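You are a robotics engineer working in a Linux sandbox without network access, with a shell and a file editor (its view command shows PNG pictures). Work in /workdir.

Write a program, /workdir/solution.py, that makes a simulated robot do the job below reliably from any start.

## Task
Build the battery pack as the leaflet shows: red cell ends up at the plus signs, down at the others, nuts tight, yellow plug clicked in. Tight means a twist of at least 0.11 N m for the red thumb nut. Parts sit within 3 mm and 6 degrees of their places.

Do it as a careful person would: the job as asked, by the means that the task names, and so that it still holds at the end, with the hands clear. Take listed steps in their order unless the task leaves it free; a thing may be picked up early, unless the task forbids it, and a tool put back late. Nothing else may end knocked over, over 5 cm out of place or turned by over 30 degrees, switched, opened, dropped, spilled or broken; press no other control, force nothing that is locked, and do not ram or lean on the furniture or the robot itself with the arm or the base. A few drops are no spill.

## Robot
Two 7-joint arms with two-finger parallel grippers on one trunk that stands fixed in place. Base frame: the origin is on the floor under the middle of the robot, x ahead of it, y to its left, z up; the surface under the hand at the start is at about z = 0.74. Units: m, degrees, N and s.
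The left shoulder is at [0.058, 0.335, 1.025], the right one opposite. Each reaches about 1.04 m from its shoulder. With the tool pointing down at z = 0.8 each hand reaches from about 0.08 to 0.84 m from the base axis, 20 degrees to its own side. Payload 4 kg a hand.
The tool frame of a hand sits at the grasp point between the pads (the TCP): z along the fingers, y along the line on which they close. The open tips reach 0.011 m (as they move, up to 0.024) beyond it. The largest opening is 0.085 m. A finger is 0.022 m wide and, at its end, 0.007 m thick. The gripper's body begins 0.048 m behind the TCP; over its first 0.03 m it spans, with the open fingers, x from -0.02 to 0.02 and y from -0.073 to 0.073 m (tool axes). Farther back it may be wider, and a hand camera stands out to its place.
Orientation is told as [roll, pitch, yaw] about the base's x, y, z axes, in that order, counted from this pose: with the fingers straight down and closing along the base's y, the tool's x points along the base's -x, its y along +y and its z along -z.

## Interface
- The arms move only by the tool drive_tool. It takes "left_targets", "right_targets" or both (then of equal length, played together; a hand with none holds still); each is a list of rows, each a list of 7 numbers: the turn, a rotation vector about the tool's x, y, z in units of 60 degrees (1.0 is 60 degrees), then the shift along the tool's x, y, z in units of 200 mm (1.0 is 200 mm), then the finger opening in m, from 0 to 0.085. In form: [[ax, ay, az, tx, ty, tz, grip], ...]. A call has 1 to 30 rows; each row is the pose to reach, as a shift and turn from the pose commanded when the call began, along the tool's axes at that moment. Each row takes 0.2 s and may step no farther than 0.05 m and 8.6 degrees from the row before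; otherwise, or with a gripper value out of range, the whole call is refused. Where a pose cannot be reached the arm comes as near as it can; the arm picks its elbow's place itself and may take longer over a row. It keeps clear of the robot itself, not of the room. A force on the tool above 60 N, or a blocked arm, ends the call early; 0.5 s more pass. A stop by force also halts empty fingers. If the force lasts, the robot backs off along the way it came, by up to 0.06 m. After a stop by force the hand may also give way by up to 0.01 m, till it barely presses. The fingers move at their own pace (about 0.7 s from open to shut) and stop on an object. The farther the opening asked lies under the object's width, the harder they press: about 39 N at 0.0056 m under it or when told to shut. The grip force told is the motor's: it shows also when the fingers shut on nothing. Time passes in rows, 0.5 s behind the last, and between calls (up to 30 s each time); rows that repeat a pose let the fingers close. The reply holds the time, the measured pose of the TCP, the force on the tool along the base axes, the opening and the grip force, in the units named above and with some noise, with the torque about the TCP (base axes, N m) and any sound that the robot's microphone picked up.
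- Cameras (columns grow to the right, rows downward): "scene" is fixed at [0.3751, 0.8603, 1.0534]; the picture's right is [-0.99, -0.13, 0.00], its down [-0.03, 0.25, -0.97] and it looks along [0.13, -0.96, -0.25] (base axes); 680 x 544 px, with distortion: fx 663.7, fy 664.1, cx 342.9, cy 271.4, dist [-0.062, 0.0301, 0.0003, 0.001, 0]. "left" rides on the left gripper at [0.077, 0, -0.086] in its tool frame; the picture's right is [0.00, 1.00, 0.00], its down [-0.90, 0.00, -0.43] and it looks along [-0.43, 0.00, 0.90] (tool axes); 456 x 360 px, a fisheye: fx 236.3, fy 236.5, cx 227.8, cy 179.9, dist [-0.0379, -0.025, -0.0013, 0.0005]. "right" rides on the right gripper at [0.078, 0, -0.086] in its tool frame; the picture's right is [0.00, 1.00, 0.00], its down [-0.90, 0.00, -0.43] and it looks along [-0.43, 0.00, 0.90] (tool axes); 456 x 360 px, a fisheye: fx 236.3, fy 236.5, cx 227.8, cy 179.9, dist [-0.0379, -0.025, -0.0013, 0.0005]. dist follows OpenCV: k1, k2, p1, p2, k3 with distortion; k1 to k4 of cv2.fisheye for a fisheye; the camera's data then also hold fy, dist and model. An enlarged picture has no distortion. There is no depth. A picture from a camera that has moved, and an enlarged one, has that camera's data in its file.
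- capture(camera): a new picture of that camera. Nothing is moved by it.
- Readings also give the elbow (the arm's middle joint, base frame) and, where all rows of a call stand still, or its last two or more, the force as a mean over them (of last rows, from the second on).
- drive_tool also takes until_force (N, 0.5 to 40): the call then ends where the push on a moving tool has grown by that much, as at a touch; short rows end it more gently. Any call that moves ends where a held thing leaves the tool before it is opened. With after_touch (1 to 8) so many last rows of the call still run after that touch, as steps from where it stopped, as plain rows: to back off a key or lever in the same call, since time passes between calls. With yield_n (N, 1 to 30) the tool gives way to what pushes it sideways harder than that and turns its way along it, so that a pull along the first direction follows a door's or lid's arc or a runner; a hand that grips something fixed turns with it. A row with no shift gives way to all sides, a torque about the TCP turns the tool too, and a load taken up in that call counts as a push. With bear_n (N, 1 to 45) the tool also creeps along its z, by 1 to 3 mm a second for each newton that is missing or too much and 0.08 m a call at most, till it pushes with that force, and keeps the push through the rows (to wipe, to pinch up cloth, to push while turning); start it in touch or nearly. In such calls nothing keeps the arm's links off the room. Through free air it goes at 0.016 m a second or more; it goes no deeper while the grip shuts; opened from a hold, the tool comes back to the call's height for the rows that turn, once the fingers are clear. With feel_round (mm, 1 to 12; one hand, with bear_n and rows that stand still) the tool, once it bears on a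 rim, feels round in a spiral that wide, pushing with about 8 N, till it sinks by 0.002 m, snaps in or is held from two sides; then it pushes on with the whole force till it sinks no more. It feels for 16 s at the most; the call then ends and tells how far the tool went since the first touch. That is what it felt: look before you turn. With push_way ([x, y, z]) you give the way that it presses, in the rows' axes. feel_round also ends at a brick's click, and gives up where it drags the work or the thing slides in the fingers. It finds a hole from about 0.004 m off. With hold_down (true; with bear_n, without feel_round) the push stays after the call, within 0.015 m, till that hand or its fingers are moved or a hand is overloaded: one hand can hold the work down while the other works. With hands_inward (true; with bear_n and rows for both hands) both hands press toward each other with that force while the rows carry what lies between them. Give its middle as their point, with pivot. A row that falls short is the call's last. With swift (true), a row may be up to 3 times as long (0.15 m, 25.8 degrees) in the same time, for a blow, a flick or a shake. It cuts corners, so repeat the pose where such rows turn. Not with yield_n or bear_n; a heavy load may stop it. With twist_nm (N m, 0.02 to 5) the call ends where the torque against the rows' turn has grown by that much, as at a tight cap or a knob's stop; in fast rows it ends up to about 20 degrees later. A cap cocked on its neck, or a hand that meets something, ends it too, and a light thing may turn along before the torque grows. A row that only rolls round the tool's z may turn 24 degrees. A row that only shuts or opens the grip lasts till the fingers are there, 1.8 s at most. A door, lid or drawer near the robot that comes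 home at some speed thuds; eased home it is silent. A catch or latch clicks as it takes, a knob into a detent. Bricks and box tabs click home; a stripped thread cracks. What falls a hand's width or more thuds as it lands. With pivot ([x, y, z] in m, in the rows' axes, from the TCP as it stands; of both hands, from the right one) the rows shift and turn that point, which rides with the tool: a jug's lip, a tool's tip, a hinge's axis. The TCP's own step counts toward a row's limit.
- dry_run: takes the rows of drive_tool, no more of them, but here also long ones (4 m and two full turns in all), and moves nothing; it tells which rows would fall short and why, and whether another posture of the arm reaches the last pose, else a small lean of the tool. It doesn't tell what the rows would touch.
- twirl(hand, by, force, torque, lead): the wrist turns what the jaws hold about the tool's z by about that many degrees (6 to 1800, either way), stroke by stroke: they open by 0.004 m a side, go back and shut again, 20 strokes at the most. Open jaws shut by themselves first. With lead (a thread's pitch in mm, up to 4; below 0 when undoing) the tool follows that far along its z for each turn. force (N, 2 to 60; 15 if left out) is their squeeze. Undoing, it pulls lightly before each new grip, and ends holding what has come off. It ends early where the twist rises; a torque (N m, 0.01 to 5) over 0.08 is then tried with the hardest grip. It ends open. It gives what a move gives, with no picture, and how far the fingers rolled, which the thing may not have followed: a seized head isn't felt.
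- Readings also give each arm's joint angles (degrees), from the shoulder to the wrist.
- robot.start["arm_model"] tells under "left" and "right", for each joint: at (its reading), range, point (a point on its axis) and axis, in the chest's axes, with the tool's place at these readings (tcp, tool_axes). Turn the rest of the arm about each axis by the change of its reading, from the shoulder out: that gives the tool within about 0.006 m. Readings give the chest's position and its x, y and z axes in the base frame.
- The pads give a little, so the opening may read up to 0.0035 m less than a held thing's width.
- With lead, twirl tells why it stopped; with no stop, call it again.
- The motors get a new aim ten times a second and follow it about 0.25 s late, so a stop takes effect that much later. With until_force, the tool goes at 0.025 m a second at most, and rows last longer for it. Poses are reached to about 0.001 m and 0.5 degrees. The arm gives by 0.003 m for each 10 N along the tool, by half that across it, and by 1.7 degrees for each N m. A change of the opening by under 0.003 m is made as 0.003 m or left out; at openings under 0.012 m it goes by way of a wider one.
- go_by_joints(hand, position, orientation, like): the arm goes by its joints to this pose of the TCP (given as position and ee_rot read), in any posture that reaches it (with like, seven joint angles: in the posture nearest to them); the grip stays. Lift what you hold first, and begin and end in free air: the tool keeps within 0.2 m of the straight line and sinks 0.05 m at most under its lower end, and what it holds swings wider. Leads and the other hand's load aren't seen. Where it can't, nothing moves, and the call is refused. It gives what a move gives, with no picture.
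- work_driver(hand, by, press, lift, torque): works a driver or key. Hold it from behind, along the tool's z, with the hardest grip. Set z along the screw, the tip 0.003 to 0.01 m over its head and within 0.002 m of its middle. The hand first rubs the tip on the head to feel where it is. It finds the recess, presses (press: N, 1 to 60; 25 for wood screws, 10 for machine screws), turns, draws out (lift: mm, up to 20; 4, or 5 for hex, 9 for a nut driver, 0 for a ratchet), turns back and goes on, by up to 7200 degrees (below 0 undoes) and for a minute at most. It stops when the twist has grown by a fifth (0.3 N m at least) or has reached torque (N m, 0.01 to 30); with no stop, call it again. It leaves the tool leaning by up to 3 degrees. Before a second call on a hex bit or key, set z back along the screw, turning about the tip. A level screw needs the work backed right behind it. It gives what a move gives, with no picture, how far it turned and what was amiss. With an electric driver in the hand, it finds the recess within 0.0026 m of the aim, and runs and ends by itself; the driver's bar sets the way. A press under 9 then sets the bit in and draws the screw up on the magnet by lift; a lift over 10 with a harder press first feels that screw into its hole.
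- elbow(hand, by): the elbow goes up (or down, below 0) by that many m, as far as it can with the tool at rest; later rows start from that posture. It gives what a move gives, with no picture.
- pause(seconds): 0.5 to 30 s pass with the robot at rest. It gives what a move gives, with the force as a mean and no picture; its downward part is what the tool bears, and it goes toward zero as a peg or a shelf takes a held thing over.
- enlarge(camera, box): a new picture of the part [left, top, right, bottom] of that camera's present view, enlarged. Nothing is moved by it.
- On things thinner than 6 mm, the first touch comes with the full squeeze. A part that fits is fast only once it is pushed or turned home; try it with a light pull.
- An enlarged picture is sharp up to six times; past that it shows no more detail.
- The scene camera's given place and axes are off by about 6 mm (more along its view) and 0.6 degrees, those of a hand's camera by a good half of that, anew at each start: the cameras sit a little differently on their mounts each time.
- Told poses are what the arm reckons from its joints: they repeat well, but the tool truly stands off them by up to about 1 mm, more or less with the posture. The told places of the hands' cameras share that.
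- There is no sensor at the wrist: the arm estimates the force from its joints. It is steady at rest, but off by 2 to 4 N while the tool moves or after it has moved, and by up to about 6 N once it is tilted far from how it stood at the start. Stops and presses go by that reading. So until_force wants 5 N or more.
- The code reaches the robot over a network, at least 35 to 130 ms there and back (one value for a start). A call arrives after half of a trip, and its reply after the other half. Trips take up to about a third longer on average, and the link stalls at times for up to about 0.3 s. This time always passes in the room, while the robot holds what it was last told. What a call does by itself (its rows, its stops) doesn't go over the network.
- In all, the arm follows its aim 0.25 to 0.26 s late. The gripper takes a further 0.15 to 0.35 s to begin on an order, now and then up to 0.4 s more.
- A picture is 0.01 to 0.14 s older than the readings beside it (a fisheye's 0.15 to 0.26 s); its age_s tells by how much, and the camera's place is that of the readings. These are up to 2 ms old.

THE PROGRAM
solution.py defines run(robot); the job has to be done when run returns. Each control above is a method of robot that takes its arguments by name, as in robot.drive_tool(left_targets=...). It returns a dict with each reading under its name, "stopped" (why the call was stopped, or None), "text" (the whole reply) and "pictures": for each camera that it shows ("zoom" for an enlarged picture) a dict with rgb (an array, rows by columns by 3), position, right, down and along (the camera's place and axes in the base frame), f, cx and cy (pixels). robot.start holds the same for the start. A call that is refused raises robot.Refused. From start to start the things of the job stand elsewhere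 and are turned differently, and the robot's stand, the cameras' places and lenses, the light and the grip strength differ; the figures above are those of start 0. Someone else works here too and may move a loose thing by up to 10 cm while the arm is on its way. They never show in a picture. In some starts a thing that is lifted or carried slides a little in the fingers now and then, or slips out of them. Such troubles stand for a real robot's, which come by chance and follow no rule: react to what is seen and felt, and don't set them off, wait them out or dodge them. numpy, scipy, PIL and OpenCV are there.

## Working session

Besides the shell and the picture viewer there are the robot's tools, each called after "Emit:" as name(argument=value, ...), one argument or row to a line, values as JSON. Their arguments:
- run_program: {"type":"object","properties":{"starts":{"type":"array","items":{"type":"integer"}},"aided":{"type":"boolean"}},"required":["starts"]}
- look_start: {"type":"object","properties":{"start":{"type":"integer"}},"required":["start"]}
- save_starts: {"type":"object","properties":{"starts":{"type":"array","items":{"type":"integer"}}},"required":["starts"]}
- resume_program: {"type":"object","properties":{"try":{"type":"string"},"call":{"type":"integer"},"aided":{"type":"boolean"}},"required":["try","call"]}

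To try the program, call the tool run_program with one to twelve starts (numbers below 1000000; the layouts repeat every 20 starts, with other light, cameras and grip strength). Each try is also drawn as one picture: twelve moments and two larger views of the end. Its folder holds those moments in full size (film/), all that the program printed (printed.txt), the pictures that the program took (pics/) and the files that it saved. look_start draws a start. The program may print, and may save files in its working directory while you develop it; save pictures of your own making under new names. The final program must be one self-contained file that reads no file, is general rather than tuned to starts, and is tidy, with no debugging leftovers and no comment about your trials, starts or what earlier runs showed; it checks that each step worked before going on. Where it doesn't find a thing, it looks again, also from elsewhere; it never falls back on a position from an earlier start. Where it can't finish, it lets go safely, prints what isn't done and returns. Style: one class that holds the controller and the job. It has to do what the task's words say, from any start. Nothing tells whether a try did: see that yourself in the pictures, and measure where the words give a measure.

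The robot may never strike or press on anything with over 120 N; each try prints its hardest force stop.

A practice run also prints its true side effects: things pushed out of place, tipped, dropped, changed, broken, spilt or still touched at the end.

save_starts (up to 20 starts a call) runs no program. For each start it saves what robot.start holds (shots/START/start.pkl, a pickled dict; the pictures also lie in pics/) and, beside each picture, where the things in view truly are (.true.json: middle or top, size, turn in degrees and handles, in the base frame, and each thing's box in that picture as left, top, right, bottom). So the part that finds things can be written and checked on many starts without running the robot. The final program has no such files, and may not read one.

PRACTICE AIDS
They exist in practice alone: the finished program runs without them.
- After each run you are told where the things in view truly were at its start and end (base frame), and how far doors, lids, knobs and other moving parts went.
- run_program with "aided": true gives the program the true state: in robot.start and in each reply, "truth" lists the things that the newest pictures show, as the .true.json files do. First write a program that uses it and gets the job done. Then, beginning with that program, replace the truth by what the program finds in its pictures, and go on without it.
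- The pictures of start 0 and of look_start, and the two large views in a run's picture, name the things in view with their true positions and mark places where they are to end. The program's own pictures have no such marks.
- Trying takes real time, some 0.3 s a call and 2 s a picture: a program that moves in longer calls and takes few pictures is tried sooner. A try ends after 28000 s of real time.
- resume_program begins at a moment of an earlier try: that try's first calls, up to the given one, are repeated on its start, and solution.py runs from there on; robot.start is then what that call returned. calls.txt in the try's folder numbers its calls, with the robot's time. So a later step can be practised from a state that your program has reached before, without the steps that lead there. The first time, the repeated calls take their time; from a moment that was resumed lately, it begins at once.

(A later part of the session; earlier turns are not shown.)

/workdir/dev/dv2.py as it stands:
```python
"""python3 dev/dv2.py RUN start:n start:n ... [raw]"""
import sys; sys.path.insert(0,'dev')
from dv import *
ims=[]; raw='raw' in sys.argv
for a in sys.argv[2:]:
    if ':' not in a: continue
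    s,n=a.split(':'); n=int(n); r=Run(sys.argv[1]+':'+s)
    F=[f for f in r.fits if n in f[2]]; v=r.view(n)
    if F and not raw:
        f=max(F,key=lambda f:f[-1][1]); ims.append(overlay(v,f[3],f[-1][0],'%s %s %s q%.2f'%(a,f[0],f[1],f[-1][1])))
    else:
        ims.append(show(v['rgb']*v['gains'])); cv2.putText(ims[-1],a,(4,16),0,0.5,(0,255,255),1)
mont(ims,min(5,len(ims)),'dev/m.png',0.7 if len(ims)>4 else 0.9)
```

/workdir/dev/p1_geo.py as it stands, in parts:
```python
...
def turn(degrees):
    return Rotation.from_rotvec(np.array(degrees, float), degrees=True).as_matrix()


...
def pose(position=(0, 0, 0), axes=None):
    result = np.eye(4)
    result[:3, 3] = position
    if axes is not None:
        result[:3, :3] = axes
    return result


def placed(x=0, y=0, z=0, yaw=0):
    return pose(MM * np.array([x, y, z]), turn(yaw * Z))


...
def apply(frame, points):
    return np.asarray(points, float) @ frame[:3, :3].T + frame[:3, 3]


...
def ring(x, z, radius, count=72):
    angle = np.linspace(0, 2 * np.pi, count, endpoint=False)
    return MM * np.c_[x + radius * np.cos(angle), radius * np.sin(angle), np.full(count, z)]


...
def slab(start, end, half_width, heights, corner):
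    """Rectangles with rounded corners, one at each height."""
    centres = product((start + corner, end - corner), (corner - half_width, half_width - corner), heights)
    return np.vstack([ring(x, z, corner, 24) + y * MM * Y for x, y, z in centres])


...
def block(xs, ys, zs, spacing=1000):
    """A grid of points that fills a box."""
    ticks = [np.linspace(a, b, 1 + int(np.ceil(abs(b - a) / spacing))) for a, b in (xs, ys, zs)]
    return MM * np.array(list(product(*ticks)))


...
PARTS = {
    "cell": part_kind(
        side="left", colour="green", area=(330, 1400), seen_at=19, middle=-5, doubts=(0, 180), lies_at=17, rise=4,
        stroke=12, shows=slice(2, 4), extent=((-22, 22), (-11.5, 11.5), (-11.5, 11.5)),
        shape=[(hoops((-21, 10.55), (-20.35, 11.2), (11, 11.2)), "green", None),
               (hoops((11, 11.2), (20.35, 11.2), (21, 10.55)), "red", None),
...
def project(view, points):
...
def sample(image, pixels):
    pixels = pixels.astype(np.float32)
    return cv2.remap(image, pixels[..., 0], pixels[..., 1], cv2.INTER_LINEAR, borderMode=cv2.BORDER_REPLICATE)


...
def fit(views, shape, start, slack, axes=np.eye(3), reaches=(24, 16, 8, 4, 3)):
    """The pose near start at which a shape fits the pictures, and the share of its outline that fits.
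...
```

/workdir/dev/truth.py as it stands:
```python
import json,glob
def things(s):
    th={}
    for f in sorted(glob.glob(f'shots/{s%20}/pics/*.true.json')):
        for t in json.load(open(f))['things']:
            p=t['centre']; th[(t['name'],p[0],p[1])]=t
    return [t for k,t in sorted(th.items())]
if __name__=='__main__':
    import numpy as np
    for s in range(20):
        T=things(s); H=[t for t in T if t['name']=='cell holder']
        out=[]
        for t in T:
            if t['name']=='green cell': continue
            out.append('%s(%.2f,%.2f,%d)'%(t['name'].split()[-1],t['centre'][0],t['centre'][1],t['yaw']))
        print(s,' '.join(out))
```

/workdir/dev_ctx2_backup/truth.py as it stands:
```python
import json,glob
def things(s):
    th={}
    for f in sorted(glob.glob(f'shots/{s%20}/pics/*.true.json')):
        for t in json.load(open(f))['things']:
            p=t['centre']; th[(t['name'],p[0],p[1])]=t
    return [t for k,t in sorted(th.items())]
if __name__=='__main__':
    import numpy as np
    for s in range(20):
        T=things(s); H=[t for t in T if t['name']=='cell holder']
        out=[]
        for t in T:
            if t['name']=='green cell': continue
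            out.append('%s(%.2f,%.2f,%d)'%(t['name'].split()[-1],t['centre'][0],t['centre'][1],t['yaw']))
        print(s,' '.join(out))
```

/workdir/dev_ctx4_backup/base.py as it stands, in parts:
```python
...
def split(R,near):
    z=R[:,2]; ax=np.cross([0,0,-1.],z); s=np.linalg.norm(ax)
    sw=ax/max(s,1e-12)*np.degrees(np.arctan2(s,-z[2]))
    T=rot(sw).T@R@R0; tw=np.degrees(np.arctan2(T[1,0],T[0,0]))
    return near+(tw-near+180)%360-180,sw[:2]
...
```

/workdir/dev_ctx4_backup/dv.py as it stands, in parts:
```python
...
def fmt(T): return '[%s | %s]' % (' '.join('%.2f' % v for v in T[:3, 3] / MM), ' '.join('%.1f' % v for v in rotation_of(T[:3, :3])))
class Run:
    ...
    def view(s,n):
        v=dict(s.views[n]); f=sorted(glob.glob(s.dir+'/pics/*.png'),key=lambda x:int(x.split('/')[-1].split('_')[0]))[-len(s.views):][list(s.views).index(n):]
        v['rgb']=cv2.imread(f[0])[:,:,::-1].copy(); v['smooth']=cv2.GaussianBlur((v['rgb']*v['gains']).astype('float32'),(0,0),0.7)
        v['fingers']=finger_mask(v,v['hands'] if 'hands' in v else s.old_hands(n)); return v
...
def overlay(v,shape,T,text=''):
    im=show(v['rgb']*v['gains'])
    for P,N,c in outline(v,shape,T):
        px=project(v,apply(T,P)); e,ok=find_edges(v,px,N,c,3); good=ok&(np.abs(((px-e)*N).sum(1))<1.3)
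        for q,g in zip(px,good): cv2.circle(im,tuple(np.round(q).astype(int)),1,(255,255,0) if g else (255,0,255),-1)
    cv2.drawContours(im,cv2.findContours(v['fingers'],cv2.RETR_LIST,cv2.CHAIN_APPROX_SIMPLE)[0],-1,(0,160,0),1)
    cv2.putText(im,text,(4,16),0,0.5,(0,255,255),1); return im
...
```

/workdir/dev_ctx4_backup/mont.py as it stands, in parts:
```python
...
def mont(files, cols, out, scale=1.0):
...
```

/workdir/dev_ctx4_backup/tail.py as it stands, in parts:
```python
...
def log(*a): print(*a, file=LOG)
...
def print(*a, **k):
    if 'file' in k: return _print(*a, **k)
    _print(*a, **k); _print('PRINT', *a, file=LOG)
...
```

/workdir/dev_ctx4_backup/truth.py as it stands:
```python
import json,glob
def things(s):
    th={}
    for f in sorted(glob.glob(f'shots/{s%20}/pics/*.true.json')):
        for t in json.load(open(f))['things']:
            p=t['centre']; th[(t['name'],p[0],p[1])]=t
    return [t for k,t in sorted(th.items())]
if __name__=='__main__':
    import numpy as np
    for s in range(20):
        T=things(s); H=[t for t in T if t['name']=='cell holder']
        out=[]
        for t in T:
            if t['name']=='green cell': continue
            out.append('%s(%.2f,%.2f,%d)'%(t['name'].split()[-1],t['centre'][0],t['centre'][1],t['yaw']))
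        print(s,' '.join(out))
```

View /workdir/dev/m.png

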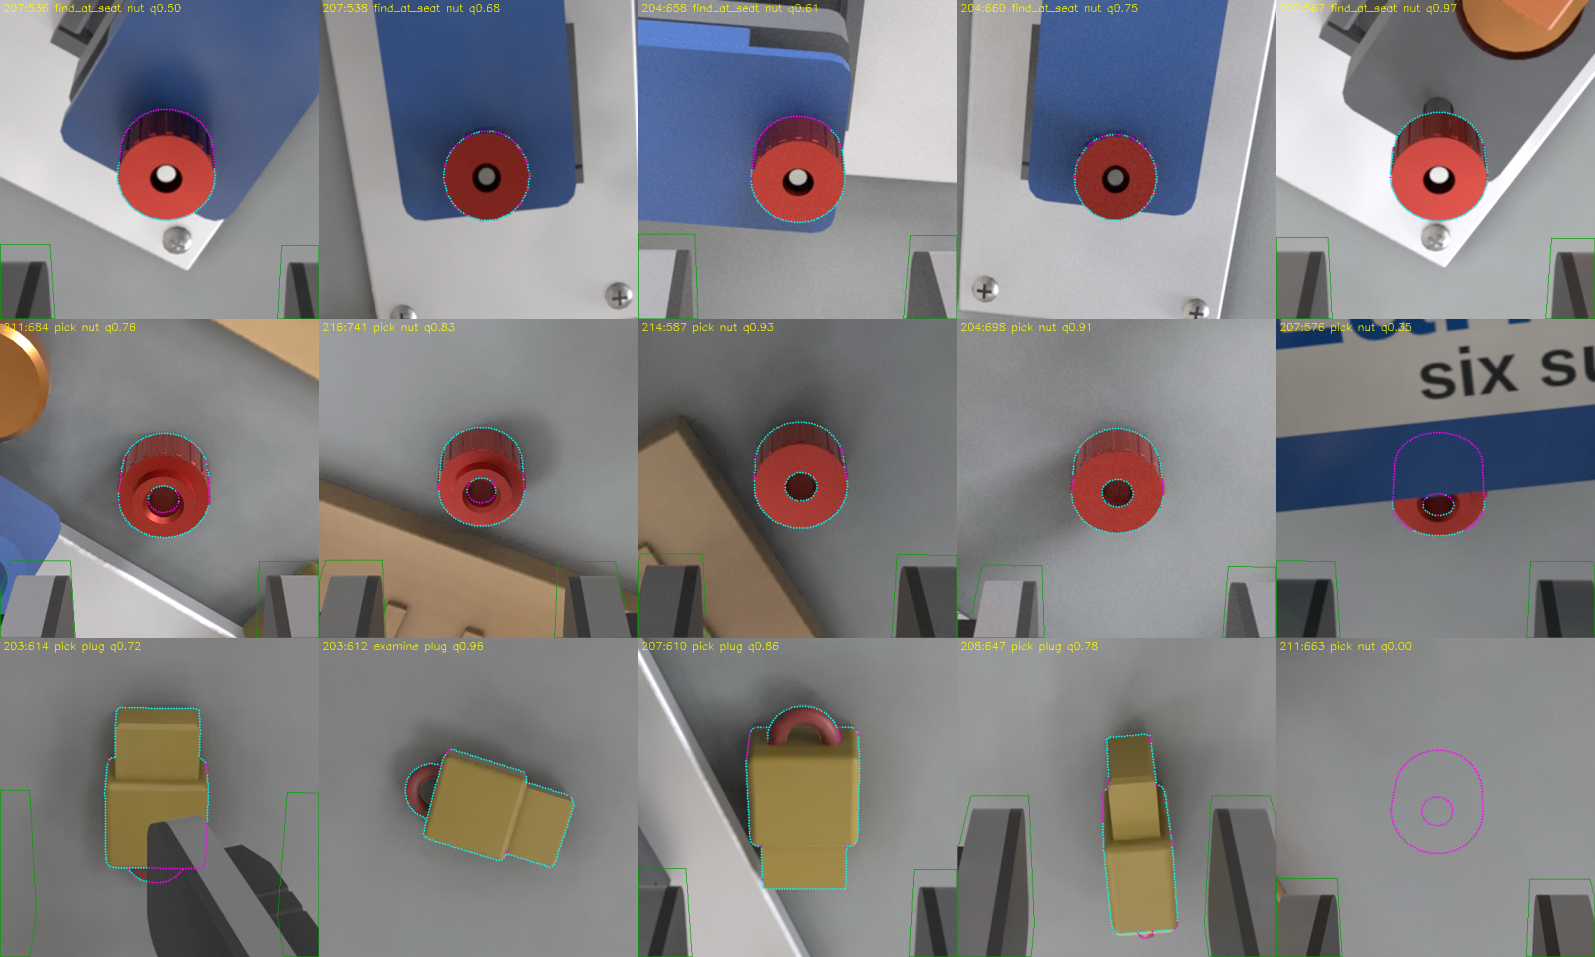

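```bash
cd /workdir && grep -E "^[0-9]+ t[0-9]+ \S+ l |PRINT|LADDER|DROP|===" runs/012_start203/log.txt | awk '/^5[5-9][0-9] /{f=1} f' | sed -E 's/T \[[^]]*\]//; s/call<//' | cut -c1-210 | head -52; grep "TRUE red" runs/012_start204/log.txt | tail -4;  grep "TRUE red" runs/012_start207/log.txt | head -4
```

```text
550 t915 pick<fetch l 3 [497.5 201.2 793.3] [0.2, 0.0, 63.1] F [0.5, 0.4, -0.4]  o15.2 j4 102 j7 49 
DROP nut left [-267.44 -85.03 122.48 | 0.0 0.1 164.1] v [ 0.13 -0.   -0.  ]
551 t918 travel<line_up l 8 [434.2 130.  890.6] [-0.2, 0.1, 84.4] F [0.1, -0.1, 0.0]  o22.4 j4 103 j7 24 ['heard: thud']
552 t921 travel<line_up l 10 [433.7 130.6 890.9] [-0.2, 0.1, 84.4] F [0.3, 0.3, 0.5]  o0.0 j4 103 j7 25 
PRINT Trouble: the nut slipped out of the left hand.
554 t924 travel<search<fetch l 12 [ 494.1  218.1 1023.9] [0.1, 0.0, 89.8] F [-1.0, 0.1, 0.3]  o0.0 j4 84 j7 42 
556 t927 travel<examine<search<fetch l 12 [587.  279.8 863.7] [0.1, 0.0, 89.8] F [0.5, 1.1, 0.6]  o0.0 j4 83 j7 47 
559 t930 travel<pick<fetch l 8 [586.  236.6 818.4] [0.2, 0.1, 85.0] F [-1.1, -0.8, 1.2]  o26.0 j4 84 j7 45 
561 t931 settle<close_on<pick<fetch l 3 [585.6 236.6 787.4] [0.2, 0.1, 75.4] F [0.2, -0.9, 0.6]  o26.0 j4 85 j7 53 
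562 t932 close_on<pick<fetch l 5 [585.9 236.6 767.9] [0.2, 0.1, 75.4] F [0.1, -1.0, 1.4]  o26.0 j4 86 j7 52 
563 t934 set_fingers<take_hold<close_o l 1 [585.8 236.7 767.8] [0.2, 0.1, 75.4] F [0.1, -1.0, 1.3]  o16.0 j4 86 j7 52 
564 t935 pick<fetch l 3 [586.5 236.3 793.4] [0.1, 0.1, 75.4] F [0.7, 0.5, 0.3]  o16.0 j4 85 j7 53 
565 t939 travel<line_up l 19 [424.8   4.7 864.1] [-0.1, -0.2, 119.7] F [0.8, -0.9, 1.0]  o16.0 j4 92 j7 -16 
567 t940 line_up l 2 [459.7   3.3 864.9] [0.0, -0.3, 119.8] F [-0.3, 1.1, -0.2]  o16.0 j4 86 j7 -11 
568 t941 line_up l 3 [510.2  -0.6 864.6] [0.2, 0.2, 120.2] F [0.3, 0.7, 1.5]  o16.0 j4 76 j7 -6 
569 t942 line_up l 2 [510.3  -0.7 856.9] [0.2, 0.2, 120.2] F [0.8, -0.5, 0.1]  o16.0 j4 77 j7 -6 
570 t943 settle<line_up l 2 [510.5  -1.  854.4] [0.1, 0.2, 120.2] F [0.4, -0.2, 1.0]  o16.0 j4 77 j7 -6 
571 t945 push_home l 4 [510.4  -1.  849.2] [0.2, 0.2, 120.2] F [-0.7, -1.9, 0.9]  o16.0 j4 77 j7 -6 ["stopped in row 4 (left hand): the force on the tool changed by as much as was asked; the commanded pose now 
572 t962 push_home l 2 [510.   -1.4 842.9] [-0.3, -0.2, 116.9] F [0.4, 2.5, 6.3]  o15.6 j4 77 j7 -3 ['the left tool went since the first touch: [-0.0005, -0.0003, -0.0064]']
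573 t1023 tighten l 0 [509.2  -0.8 839.8] [0.5, -0.5, -52.6] F [-0.1, -1.4, 0.5]  o24.1 j4 78 j7 164 ['fingers rolled: 890.0', 'strokes: 6']
574 t1094 tighten l 0 [510.1  -0.4 836.6] [-0.2, -0.7, -52.9] F [1.3, -0.7, -1.2]  o24.1 j4 78 j7 165 ['fingers rolled: 900.0', 'strokes: 6']
575 t1157 tighten l 0 [509.9  -1.1 836.2] [-0.1, 1.4, 79.6] F [0.2, -0.8, -0.6]  o24.1 j4 79 j7 52 ['fingers rolled: 400.0', 'strokes: 6', 'stopped: the twist at the wrist rose to the torque asked for']
576 t1158 set_fingers<tighten l 1 [509.9  -1.1 836.2] [-0.1, 1.4, 79.6] F [0.3, -0.8, -0.5]  o30.0 j4 79 j7 52 
577 t1160 call l 8 [510.   -0.9 881.3] [-0.1, 1.4, 79.6] F [0.5, -1.3, -1.0]  o30.0 j4 76 j7 52 
=== STEP nut [92.00 0.00 72.00 | 0.0 0.0 0.0] after call 578 t 1160 cpu 23
579 t1163 travel<locate l 10 [ 497.2 -108.8  906.7] [0.1, 0.0, 89.9] F [-0.6, -1.2, 0.3]  o30.0 j4 56 j7 37 
581 t1167 travel<search<fetch l 16 [ 492.   219.6 1024.1] [0.0, 0.0, 90.0] F [-0.1, -0.8, 0.1]  o30.0 j4 85 j7 68 
583 t1170 travel<examine<search<fetch l 12 [408.6 317.9 864.4] [0.0, 0.0, 89.9] F [0.6, 0.4, 0.3]  o30.0 j4 119 j7 77 
586 t1176 travel<pick<fetch l 26 [408.7 274.4 823.6] [0.3, 0.0, -133.9] F [0.0, -0.3, -0.4]  o26.0 j4 122 j7 -46 
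588 t1178 settle<close_on<pick<fetch l 3 [409.  273.6 793.2] [-0.3, 0.2, -127.2] F [0.5, -0.4, 1.2]  o26.0 j4 123 j7 -51 
589 t1179 close_on<pick<fetch l 5 [409.1 273.3 774. ] [-0.3, 0.2, -127.2] F [2.2, 0.3, 0.2]  o26.0 j4 124 j7 -50 
590 t1180 set_fingers<take_hold<close_o l 1 [409.3 273.4 774.2] [0.0, -0.2, -127.2] F [1.6, -0.7, 0.9]  o15.2 j4 124 j7 -49 
591 t1182 pick<fetch l 3 [409.2 273.5 798.8] [0.0, -0.2, -127.2] F [0.8, 0.6, -0.6]  o15.2 j4 123 j7 -50 
DROP nut left [-28.02 -85.00 122.47 | 0.0 -0.0 64.0] v [0.15 0.   0.  ]
592 t1186 travel<line_up l 17 [ 417.7 -118.4  891.3] [0.0, -0.2, 135.2] F [0.2, -0.1, 0.0]  o22.4 j4 71 j7 -13 ['heard: thud']
593 t1189 travel<line_up l 10 [ 417.2 -117.2  891.1] [-0.2, 0.2, 135.2] F [-0.1, 0.2, -0.3]  o0.0 j4 72 j7 -14 
PRINT Trouble: the nut slipped out of the left hand.
595 t1193 travel<search<fetch l 17 [ 492.6  219.  1023.5] [0.4, 0.0, 90.1] F [1.7, -0.9, 0.4]  o0.0 j4 85 j7 67 
597 t1196 travel<search<fetch l 13 [ 496.9  -11.7 1023.7] [0.0, 0.1, 90.1] F [0.7, 1.3, -0.1]  o0.0 j4 61 j7 43 
599 t1198 travel<examine<search<fetch l 9 [477.   -9.8 864.1] [0.0, 0.1, 90.1] F [0.6, -0.5, 0.6]  o0.0 j4 82 j7 38 
602 t1201 travel<pick<fetch l 8 [482.8 -56.7 832.1] [-0.6, 0.2, 75.1] F [3.7, -0.9, 10.2]  o27.6 j4 76 j7 47 
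604 t1202 settle<close_on<pick<fetch l 3 [483.5 -57.5 803.2] [-1.6, 0.6, 67.9] F [4.5, -1.8, 25.6]  o35.6 j4 78 j7 52 
605 t1203 settle<close_on<pick<fetch l 2 [484.8 -56.4 802. ] [-1.7, 0.3, 67.1] F [11.1, -4.6, 32.9]  o37.2 j4 78 j7 53 
606 t1205 settle<close_on<pick<fetch l 2 [485.  -54.7 800.7] [-1.1, -0.1, 67.4] F [3.4, -0.1, 4.9]  o38.4 j4 78 j7 53 ['stopped in row 2 (left hand): the held thing left the tool; the commanded pose is now the 
PRINT Trouble: the left arm was stopped: stopped in row 2 (left hand): the held thing left the tool; the commanded pose is now the measured one.
607 t1206 travel<search<fetch l 17 [483.2 -55.  883. ] [-0.7, -0.2, 67.0] F [0.2, 0.3, 0.3]  o36.4 j4 73 j7 56 ['stopped in row 3 (left hand): the held thing left the tool; the commanded pose is now the measure
PRINT Trouble: the left arm was stopped: stopped in row 3 (left hand): the held thing left the tool; the commanded pose is now the measured one.
=== STEP plug [116.00 0.00 22.00 | 0.0 -90.0 0.0] after call 607 t 1206 cpu 24
608 t1210 travel<search<fetch<fetch_upr l 15 [ 492.3  219.9 1023.9] [-0.1, 0.1, 90.1] F [1.8, -0.6, -0.8]  o37.2 j4 85 j7 67 
610 t1213 travel<examine<search<fetch<f l 13 [612.6 226.1 869.7] [-0.1, 0.1, 90.0] F [1.0, 0.1, -0.7]  o37.2 j4 76 j7 68 
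613 t1219 travel<pick<fetch<fetch_uprig l 25 [599.6 187.1 816.4] [-0.1, -0.1, -16.2] F [0.1, -0.1, 0.1]  o37.2 j4 79 j7 153 
615 t1220 settle<close_on<pick<fetch<fe l 3 [600.7 187.3 785.7] [-0.2, 0.0, -16.7] F [0.2, -0.1, -0.1]  o37.2 j4 80 j7 152 
   TRUE red thumb nut [93.  1. 84.] yaw 206 tilt 0 [0.817, 0.83]
   TRUE red thumb nut [93.  1. 82.] yaw 27 tilt 0 [0.815, 0.828]
   TRUE red thumb nut [92.  1. 80.] yaw 214 tilt 0 [0.813, 0.826]
   TRUE red thumb nut [92. -0. 80.] yaw 236 tilt 0 [0.812, 0.825]
   TRUE red thumb nut [-313.   45.   32.] yaw 228 tilt 0 [0.765, 0.778]
   TRUE red thumb nut [-92. -86. 102.] yaw -86 tilt 0 [0.835, 0.848]
   TRUE red thumb nut [-92. -51. 102.] yaw -86 tilt 0 [0.835, 0.848]
   TRUE red thumb nut [-92.  -0. 102.] yaw -86 tilt 0 [0.835, 0.848]
```

```bash
cd /workdir && grep -E "===|FAILED" runs/012_start203/log.txt | cut -c1-40 | tr '\n' ';'; echo; grep -A4 "^599 t" runs/012_start203/log.txt | cut -c1-200;  grep CAL runs/012_start203/log.txt; python3 dev/dv2.py 012 203:600 203:601 203:603 203:609
```

```text
=== STEP cell [-65.00 0.00 31.00 | 0.0 -;=== STEP cell [-13.00 0.00 31.00 | 0.0 -;=== STEP cell [39.00 0.00 31.00 | 0.0 -9;=== STEP cell [-39.00 0.00 31.80 | -127.;=== STEP cell [13.00 0.00 31.80 | -127.3;=== STEP cell [65.00 0.00 31.80 | -127.3;=== STEP frame [0.00 0.00 44.00 | 0.0 0.;=== STEP link [-52.00 0.00 53.00 | 0.0 0;=== STEP link [0.00 0.00 53.00 | 0.0 0.0;=== STEP link [52.00 0.00 53.00 | 0.0 0.;FAILED link;=== STEP cover [0.00 0.00 58.00 | 0.0 0.;=== STEP nut [-92.00 0.00 72.00 | 0.0 0.;=== STEP nut [92.00 0.00 72.00 | 0.0 0.0;FAILED nut;=== STEP plug [116.00 0.00 22.00 | 0.0 -;FAILED plug;
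599 t1198 call<travel<examine<search<fetch l 9 [477.   -9.8 864.1] [0.0, 0.1, 90.1] F [0.6, -0.5, 0.6] T [0.12, 0.15, 0.04] o0.0 j4 82 j7 38 
   spot nut 600 ['[477.18 -52.50 741.03 | 0.0 0.0 86.0]']
   fit examine nut [601] x5 q 0.80 [479.70 -53.85 746.69 | -0.7 -0.1 75.2] d [-1.17 -2.60 5.66 | -0.6 0.3 -10.8]
PICK nut [479.70 -53.85 746.69 | -0.7 -0.1 75.2] left cost 10.3 [0.00 0.00 27.50 | 0.0 0.0 0.0]
602 t1201 call<travel<pick<fetch l 8 [482.8 -56.7 832.1] [-0.6, 0.2, 75.1] F [3.7, -0.9, 10.2] T [0.02, -0.06, 0.1] o27.6 j4 76 j7 47 
CAL right [-4.81 0.00 -2.12 | -0.1 0.2 0.0] holder [504.54 -93.07 741.02 | -0.0 -0.0 -94.0] [1.17 1.17 1.21]
CAL left [-1.19 -4.64 -6.85 | 0.2 -0.4 -0.4] holder [503.80 -92.45 740.41 | -0.0 -0.0 -93.9] [1.06 1.04 1.04]
```

View /workdir/dev/m.png

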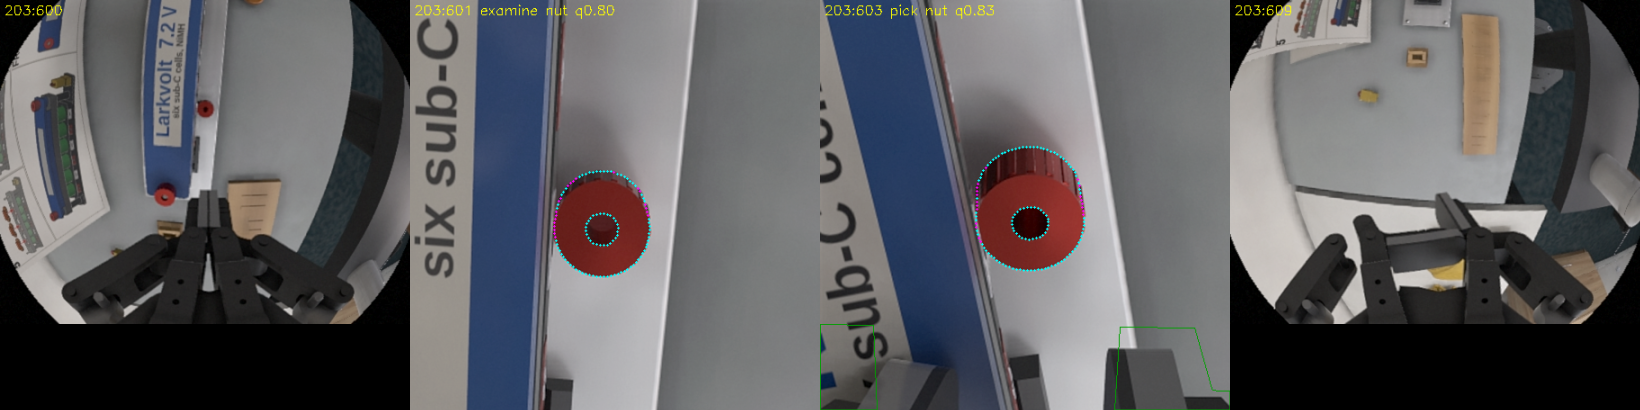

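```bash
cd /workdir && cp -r dev dev_ctx5_backup
python3 - <<'EOF'
import sys; sys.path.insert(0,'dev')
from truth import things
import collections,numpy as np
D=collections.defaultdict(list)
for s in range(20):
    for t in things(s): D[t['name']].append(t)
for n,T in D.items(): print(n,len(T),T[0].get('size'),'top',min(t['foot_top_z'][1] for t in T if 'foot_top_z' in t) if 'foot_top_z' in T[0] else '',max(t['foot_top_z'][1] for t in T) if 'foot_top_z' in T[0] else T[0])
EOF
python3 - <<'EOF'
import glob,re
for d in sorted(glob.glob('/workdir/runs/012_*')):
    L=open(d+'/log.txt').read().split('\n')
    for i,l in enumerate(L):
        if l.startswith('DROP cell'):
            tr=[re.sub(r'\s+',' ',x[x.index('['):x.rindex('[')]) for x in L[i+1:i+6] if 'TRUE' in x]
            print(d[-3:],l.split()[2][0],[round(float(v)) for v in l[l.index('[')+1:l.index('|')].split()],re.sub(r'\s+',' ',l[l.index(' v '):]),'->',*tr[:1])
EOF
```

```text
blue pack cover 20 [0.202, 0.036, 0.014] top 0.754 0.754
cell board 13 [0.264, 0.064, 0.01] top 0.75 0.75
copper link 59 [0.047, 0.021, 0.015] top 0.755 0.755
green cell 120 [0.023, 0.022, 0.043] top 0.77 0.77
grey cell frame 20 [0.202, 0.036, 0.014] top 0.754 0.754
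plug rest 12 [0.036, 0.036, 0.012] top 0.752 0.752
red thumb nut 40 [0.016, 0.015, 0.013] top 0.753 0.753
yellow arming plug 20 [0.012, 0.02, 0.04] top 0.752 0.758
leaflet 5 [0.42, 0.193, 0.265] top 1.005 1.005
cell holder 11 [0.228, 0.036, 0.077] top 0.823 0.823
201 l [-111, -87, 136]  v [ 0.01 -0. -0. ] -> [-27. -79. 11.] yaw 101 tilt 90 
202 l [-210, -71, 133]  v [0.03 0. 0. ] -> [-180. -173. 19.] yaw 8 tilt 91 
202 r [13, -85, 90]  v [0. 0. 0.] -> [ 11. -47. 16.] yaw 23 tilt 105 
202 l [0, -85, 135]  v [-0. 0. -0.06] -> [ 106. -104. 11.] yaw -78 tilt 90 
203 l [-173, -88, 136]  v [0.03 0. 0. ] -> [-122. -87. 19.] yaw 96 tilt 85 
203 l [0, -85, 135]  v [0. 0. 0.] -> [ 90. -83. 10.] yaw 91 tilt 90 
203 r [65, 0, 47]  v [0. 0. 0.] -> [65. -0. 30.] yaw 266 tilt 180 
204 l [-147, -78, 135]  v [0.02 0. 0. ] -> [-130. -74. 17.] yaw 52 tilt 77 
204 l [-205, -70, 132]  v [0.02 0. 0. ] -> [-230. -167. 17.] yaw 212 tilt 104 
204 r [39, -51, 90]  v [-0. 0.08 0. ] -> [-39. -74. 12.] yaw 68 tilt 90 
204 r [-39, -85, 90]  v [0. 0. 0.] -> [ 19. -107. 12.] yaw 167 tilt 90 
204 l [-19, -89, 137]  v [-0. -0. -0.] -> [ 20. -90. 12.] yaw 271 tilt 90 
207 l [-184, -104, 132]  v [-0. 0.17 -0. ] -> [-154. -291. -729.] yaw 226 tilt 90 
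208 l [-264, -130, 132]  v [0. 0. 0.14] -> [-163. -56. 11.] yaw 228 tilt 90 
208 r [13, -85, 90]  v [0. 0. 0.] -> [104. -86. 11.] yaw 259 tilt 90 
209 l [-32, -103, 144]  v [ 0.01 -0. 0. ] -> [ -96. -101. 135.] yaw 131 tilt 72 
209 l [-11, -90, 146]  v [ 0.02 -0. 0. ] -> [-137. -99. 136.] yaw 133 tilt 70 
209 l [-25, -69, 260]  v [ 0.04 -0. 0.04] -> [-69. -91. 9.] yaw 71 tilt 90 
209 r [-73, -86, 198]  v [ 0.02 -0. 0.02] -> [-181. -467. -721.] yaw -24 tilt 0 
209 r [120, -95, 75]  v [ 0. 0. -0.14] -> [119. -97. 9.] yaw 180 tilt 90 
209 l [0, -85, 135]  v [ 0. 0. -0.06] -> [-177. -97. 154.] yaw 43 tilt 91 
211 l [-129, -73, 134]  v [ 0.01 0. -0. ] -> [-119. -97. 19.] yaw 85 tilt 90 
211 r [39, 0, 90]  v [0. 0. 0.] -> [23. 3. 33.] yaw 252 tilt 89 
214 l [-94, -95, 138]  v [ 0.01 -0. -0. ] -> [ 1. -132. 11.] yaw 149 tilt 90 
214 l [-196, -93, 137]  v [ 0.03 0. -0. ] -> [-107. -56. 11.] yaw 90 tilt 90 
214 r [-5, -85, 133]  v [-0.05 0. -0. ] -> [ -45. -366. -718.] yaw 224 tilt 180 
216 l [-92, -83, 136]  v [ 0.01 -0. 0. ] -> [-20. -92. 11.] yaw 82 tilt 90 
216 l [-42, -103, 144]  v [0.02 0. 0. ] -> [-224. -123. 19.] yaw -5 tilt 90 
216 r [39, 0, 46]  v [0. 0. 0.] -> [39. 1. 31.] yaw 272 tilt 0 
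216 l [-4, -90, 133]  v [-0.01 -0. -0. ] -> [ 77. -66. 11.] yaw 114 tilt 90 
217 l [-146, -76, 134]  v [ 0.02 -0. 0. ] -> [-69. -86. 11.] yaw 142 tilt 90 
217 l [-207, -77, 135]  v [ 0.03 -0. -0. ] -> [ -75. -165. 11.] yaw 216 tilt 90 
217 l [-372, -76, 103]  v [ 0. -0. 0.14] -> [-369. -55. 19.] yaw -5 tilt 90 
```

```bash
cd /workdir && cat > dev/t9.py <<'EOF'
import sys; sys.path.insert(0,'dev')
from dv import *
kind=sys.argv[1]
base=PARTS[kind].shape
if kind=='nut':
    body=(np.vstack([ring(0, 3, 7.9), ring(0, 13, 7.9)]), "red", None)
    shapes={'a':[body,base[1],(ring(0,0.8,2.7),'dark',-Z)],'b':[body,base[1],(ring(0,0,3.5),'any',-Z)],'c':[body,base[1],(ring(0,0,5.3),'any',-Z)]}; mid=8
else:
    shapes={'a':base+[(slab(-13.4,13.4,5.1,[15],0.5),'any',Z)]+[(ring(x,0,9.1),'any',-Z) for x in (-13,13)],'b':base+[(slab(-14,14,5.7,[14.6],0.8),'any',Z)]+[(ring(x,0,8.8),'any',-Z) for x in (-13,13)]}; mid=7.5
ims=[]
for d in sorted(glob.glob('runs/012_*')):
    s=d[-3:]; r=Run('012:'+s); F=r.fits; k=0
    for a,b in zip(F,F[1:]):
        if a[0]=='examine' and b[0]=='pick' and a[1]==kind and b[-1][1]>0.5:
            odd=(s,kind) in(('211','nut'),('216','nut'),('203','link')) and a[2][0]>{'211':680,'216':735,'203':490}[s]
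            k+=not odd
            if k>1 and not odd: continue
            V=[r.view(a[2][0]),r.view(b[2][0])]; T=b[-1][0]; Tf=T@placed(z=mid)@pose(axes=turn(180*X))@placed(z=-mid)
            out=[]
            for n,sh in shapes.items():
                u=fit(V,sh,T,(6,6,6,12,12,12)); f=fit(V,sh,Tf,(6,6,6,12,12,12)); out.append('%s %.2f/%.2f'%(n,u[1],f[1]))
                if odd and len(ims)<4 or (not odd and s=='202'): ims.append(overlay(V[1],sh,(f if odd else u)[0],s+n))
            print(s,a[2],'ODD' if odd else '   ',*out,fmt(u[0]))
mont(ims,min(5,len(ims)),'dev/m.png',0.7)
EOF
python3 dev/t9.py nut; cp dev/m.png dev/m2.png; python3 dev/t9.py link; python3 -c "
import cv2,numpy as np
a=cv2.imread('dev/m.png');b=cv2.imread('dev/m2.png');cv2.imwrite('dev/m.png',np.vstack([a[:319],b[:638]]))"
```

```text
201 [532]     a 0.71/0.51 b 0.71/0.51 c 0.71/0.37 [475.84 285.43 739.93 | -1.5 1.1 16.7]
202 [545]     a 0.80/0.61 b 0.80/0.59 c 0.80/0.41 [657.02 214.41 740.67 | -1.6 1.2 119.5]
203 [544]     a 0.70/0.46 b 0.70/0.55 c 0.70/0.46 [497.10 200.84 740.29 | -1.9 1.0 40.2]
204 [624]     a 0.75/0.56 b 0.75/0.67 c 0.75/0.52 [486.48 283.21 740.34 | -1.4 0.8 -34.6]
207 [517]     a 0.66/0.53 b 0.66/0.56 c 0.66/0.39 [589.67 308.45 741.40 | -1.7 0.3 -28.1]
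208 [508]     a 0.63/0.44 b 0.63/0.50 c 0.63/0.45 [535.19 199.55 740.37 | -1.2 0.7 16.0]
209 [509]     a 0.48/0.39 b 0.48/0.47 c 0.48/0.42 [710.30 243.64 738.95 | -3.5 1.4 101.6]
211 [668]     a 0.78/0.63 b 0.78/0.55 c 0.78/0.33 [567.99 270.04 741.02 | -0.1 1.2 10.3]
211 [682] ODD a 0.70/0.70 b 0.70/0.73 c 0.70/0.41 [428.99 176.60 737.44 | 0.4 3.8 59.3]
211 [691] ODD a 0.66/0.00 b 0.66/0.00 c 0.66/0.41 [429.12 176.50 737.38 | 1.2 3.6 86.7]
211 [700] ODD a 0.58/0.62 b 0.58/0.65 c 0.58/0.48 [429.69 175.60 738.01 | -3.7 -2.3 -16.3]
211 [709] ODD a 0.57/0.51 b 0.57/0.64 c 0.57/0.51 [430.81 176.10 738.20 | -2.2 -6.4 -12.1]
214 [523]     a 0.75/0.51 b 0.75/0.58 c 0.75/0.44 [756.76 175.29 740.57 | -1.5 1.1 91.1]
216 [725]     a 0.76/0.55 b 0.76/0.59 c 0.76/0.41 [637.90 173.61 741.22 | -0.6 1.4 63.5]
216 [739] ODD a 0.59/0.52 b 0.59/0.56 c 0.59/0.53 [475.43 206.96 738.45 | 0.5 -5.5 14.1]
216 [748] ODD a 0.46/0.51 b 0.46/0.58 c 0.46/0.42 [474.66 208.45 739.15 | 5.0 1.6 -31.0]
216 [759] ODD a 0.56/0.43 b 0.56/0.60 c 0.56/0.47 [475.34 207.35 738.62 | -3.4 -5.4 105.1]
216 [768] ODD a 0.47/0.53 b 0.47/0.54 c 0.47/0.37 [474.75 208.32 739.05 | 5.0 0.3 14.9]
216 [779] ODD a 0.60/0.35 b 0.60/0.50 c 0.60/0.53 [475.68 206.98 738.80 | -2.8 -6.3 59.9]
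217 [499]     a 0.66/0.47 b 0.66/0.63 c 0.66/0.43 [639.15 254.94 739.98 | -2.2 -0.8 123.0]
201 [334]     a 0.64/0.43 b 0.60/0.43 [535.74 -165.86 740.41 | 0.2 0.3 -44.2]
202 [366]     a 0.89/0.44 b 0.80/0.45 [609.64 -164.08 740.48 | 0.7 -0.7 111.9]
203 [382]     a 0.50/0.37 b 0.54/0.35 [393.52 -230.55 740.75 | -0.9 1.4 -27.2]
203 [491] ODD a 0.38/0.44 b 0.37/0.38 [441.25 -188.27 747.82 | -1.6 -2.1 118.0]
203 [503] ODD a 0.42/0.51 b 0.42/0.40 [441.01 -188.17 747.24 | -2.3 -3.5 117.7]
204 [474]     a 0.76/0.42 b 0.82/0.38 [489.21 -258.31 739.65 | 1.3 -0.2 -21.5]
207 [376]     a 0.73/0.58 b 0.84/0.55 [463.07 -92.80 739.55 | -1.9 -2.0 67.5]
208 [366]     a 0.66/0.57 b 0.78/0.50 [429.34 -272.52 740.15 | -1.7 -0.0 4.1]
209 [351]     a 0.82/0.44 b 0.82/0.40 [753.82 -235.74 741.39 | 1.5 2.4 47.2]
211 [436]     a 0.69/0.45 b 0.77/0.39 [551.44 -164.60 741.23 | -1.6 -2.1 60.6]
214 [386]     a 0.82/0.46 b 0.94/0.44 [726.41 -179.07 740.29 | -1.0 -1.2 50.7]
216 [458]     a 0.69/0.42 b 0.69/0.40 [446.46 -144.75 739.57 | 0.1 -1.2 111.3]
217 [380]     a 0.81/0.50 b 0.80/0.47 [422.45 -176.20 740.71 | 2.0 0.7 84.9]
```

View /workdir/dev/m.png

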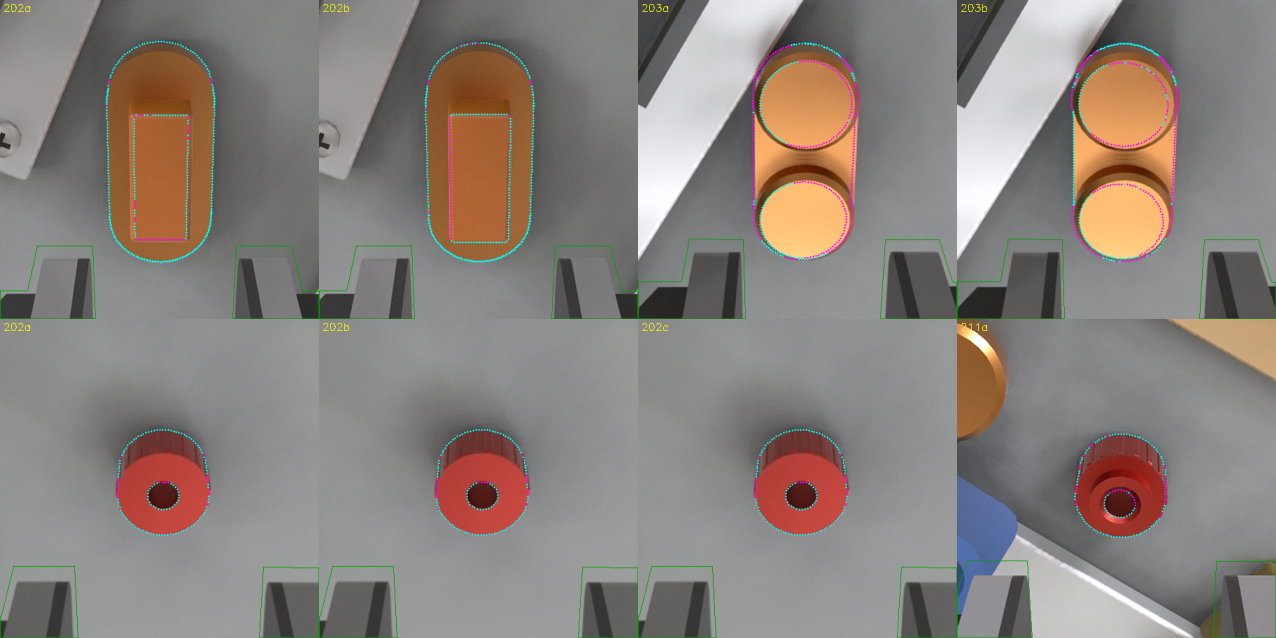

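```bash
cd /workdir && cat > dev/t9.py <<'EOF'
import sys; sys.path.insert(0,'dev')
from dv import *
res={}
for d in sorted(glob.glob('runs/012_*')):
    s=d[-3:]; r=Run('012:'+s)
    for b in r.fits:
        kind=b[1]
        if b[0] in('pick','examine','measure_held') and kind in('nut','link') and b[-1][1]>0.6:
            n=b[2][0]; odd=n>{('211','nut'):680,('216','nut'):735,('203','link'):490,('207','nut'):570}.get((s,kind),9999)
            v=r.view(n); T=b[-1][0]
            face=np.vstack([ring(0,13,q) for q in (3.4,4,4.6,5.2,5.8,6.4)]) if kind=='nut' else block((-12,12),(-4,4),(15,15),0.7)
            g=sample(cv2.GaussianBlur(v['smooth'],(0,0),1.5),project(v,apply(T,face))[None])[0,:,0]
            lo,me,hi=np.percentile(g,[4,50,96])
            res.setdefault((kind,b[0],odd),[]).append((round(float((me-lo)/me),2),s,n))
for k,v in sorted(res.items()): v=sorted(v); print(k,len(v),v[:3],v[-4:])
EOF
python3 dev/t9.py
```

```text
('link', 'examine', False) 56 [(0.01, '201', 348), (0.01, '201', 385), (0.01, '201', 404)] [(0.08, '204', 559), (0.18, '211', 556), (0.18, '211', 584), (0.2, '211', 570)]
('link', 'examine', True) 2 [(0.17, '203', 491), (0.18, '203', 503)] [(0.17, '203', 491), (0.18, '203', 503)]
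('link', 'measure_held', False) 31 [(0.19, '202', 418), (0.2, '217', 401), (0.2, '217', 426)] [(0.33, '203', 405), (0.34, '209', 391), (0.36, '208', 441), (0.38, '209', 360)]
('link', 'pick', False) 55 [(0.01, '203', 424), (0.01, '204', 490), (0.01, '214', 427)] [(0.09, '204', 576), (0.57, '211', 572), (0.58, '211', 586), (0.59, '211', 558)]
('link', 'pick', True) 2 [(0.68, '203', 493), (0.7, '203', 505)] [(0.68, '203', 493), (0.7, '203', 505)]
('nut', 'examine', False) 34 [(0.02, '201', 532), (0.02, '201', 561), (0.02, '202', 545)] [(0.09, '203', 601), (0.09, '214', 584), (0.11, '203', 558), (0.26, '203', 585)]
('nut', 'examine', True) 11 [(0.27, '211', 691), (0.28, '207', 574), (0.28, '211', 682)] [(0.38, '216', 759), (0.38, '216', 779), (0.39, '216', 748), (0.41, '216', 739)]
('nut', 'measure_held', False) 13 [(0.09, '202', 553), (0.09, '204', 646), (0.09, '208', 517)] [(0.18, '214', 544), (0.19, '217', 507), (0.2, '208', 568), (0.24, '207', 525)]
('nut', 'pick', False) 33 [(0.02, '208', 510), (0.02, '214', 538), (0.03, '209', 511)] [(0.1, '209', 587), (0.12, '203', 603), (0.12, '209', 571), (0.55, '203', 587)]
('nut', 'pick', True) 9 [(0.23, '216', 771), (0.29, '216', 751), (0.42, '216', 761)] [(0.49, '216', 741), (0.51, '216', 781), (0.56, '211', 711), (0.71, '211', 702)]
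```

```bash
cd /workdir && python3 dev/dv2.py 012 211:558 203:585 203:587 216:771 216:751
```

```text
(no output)
```

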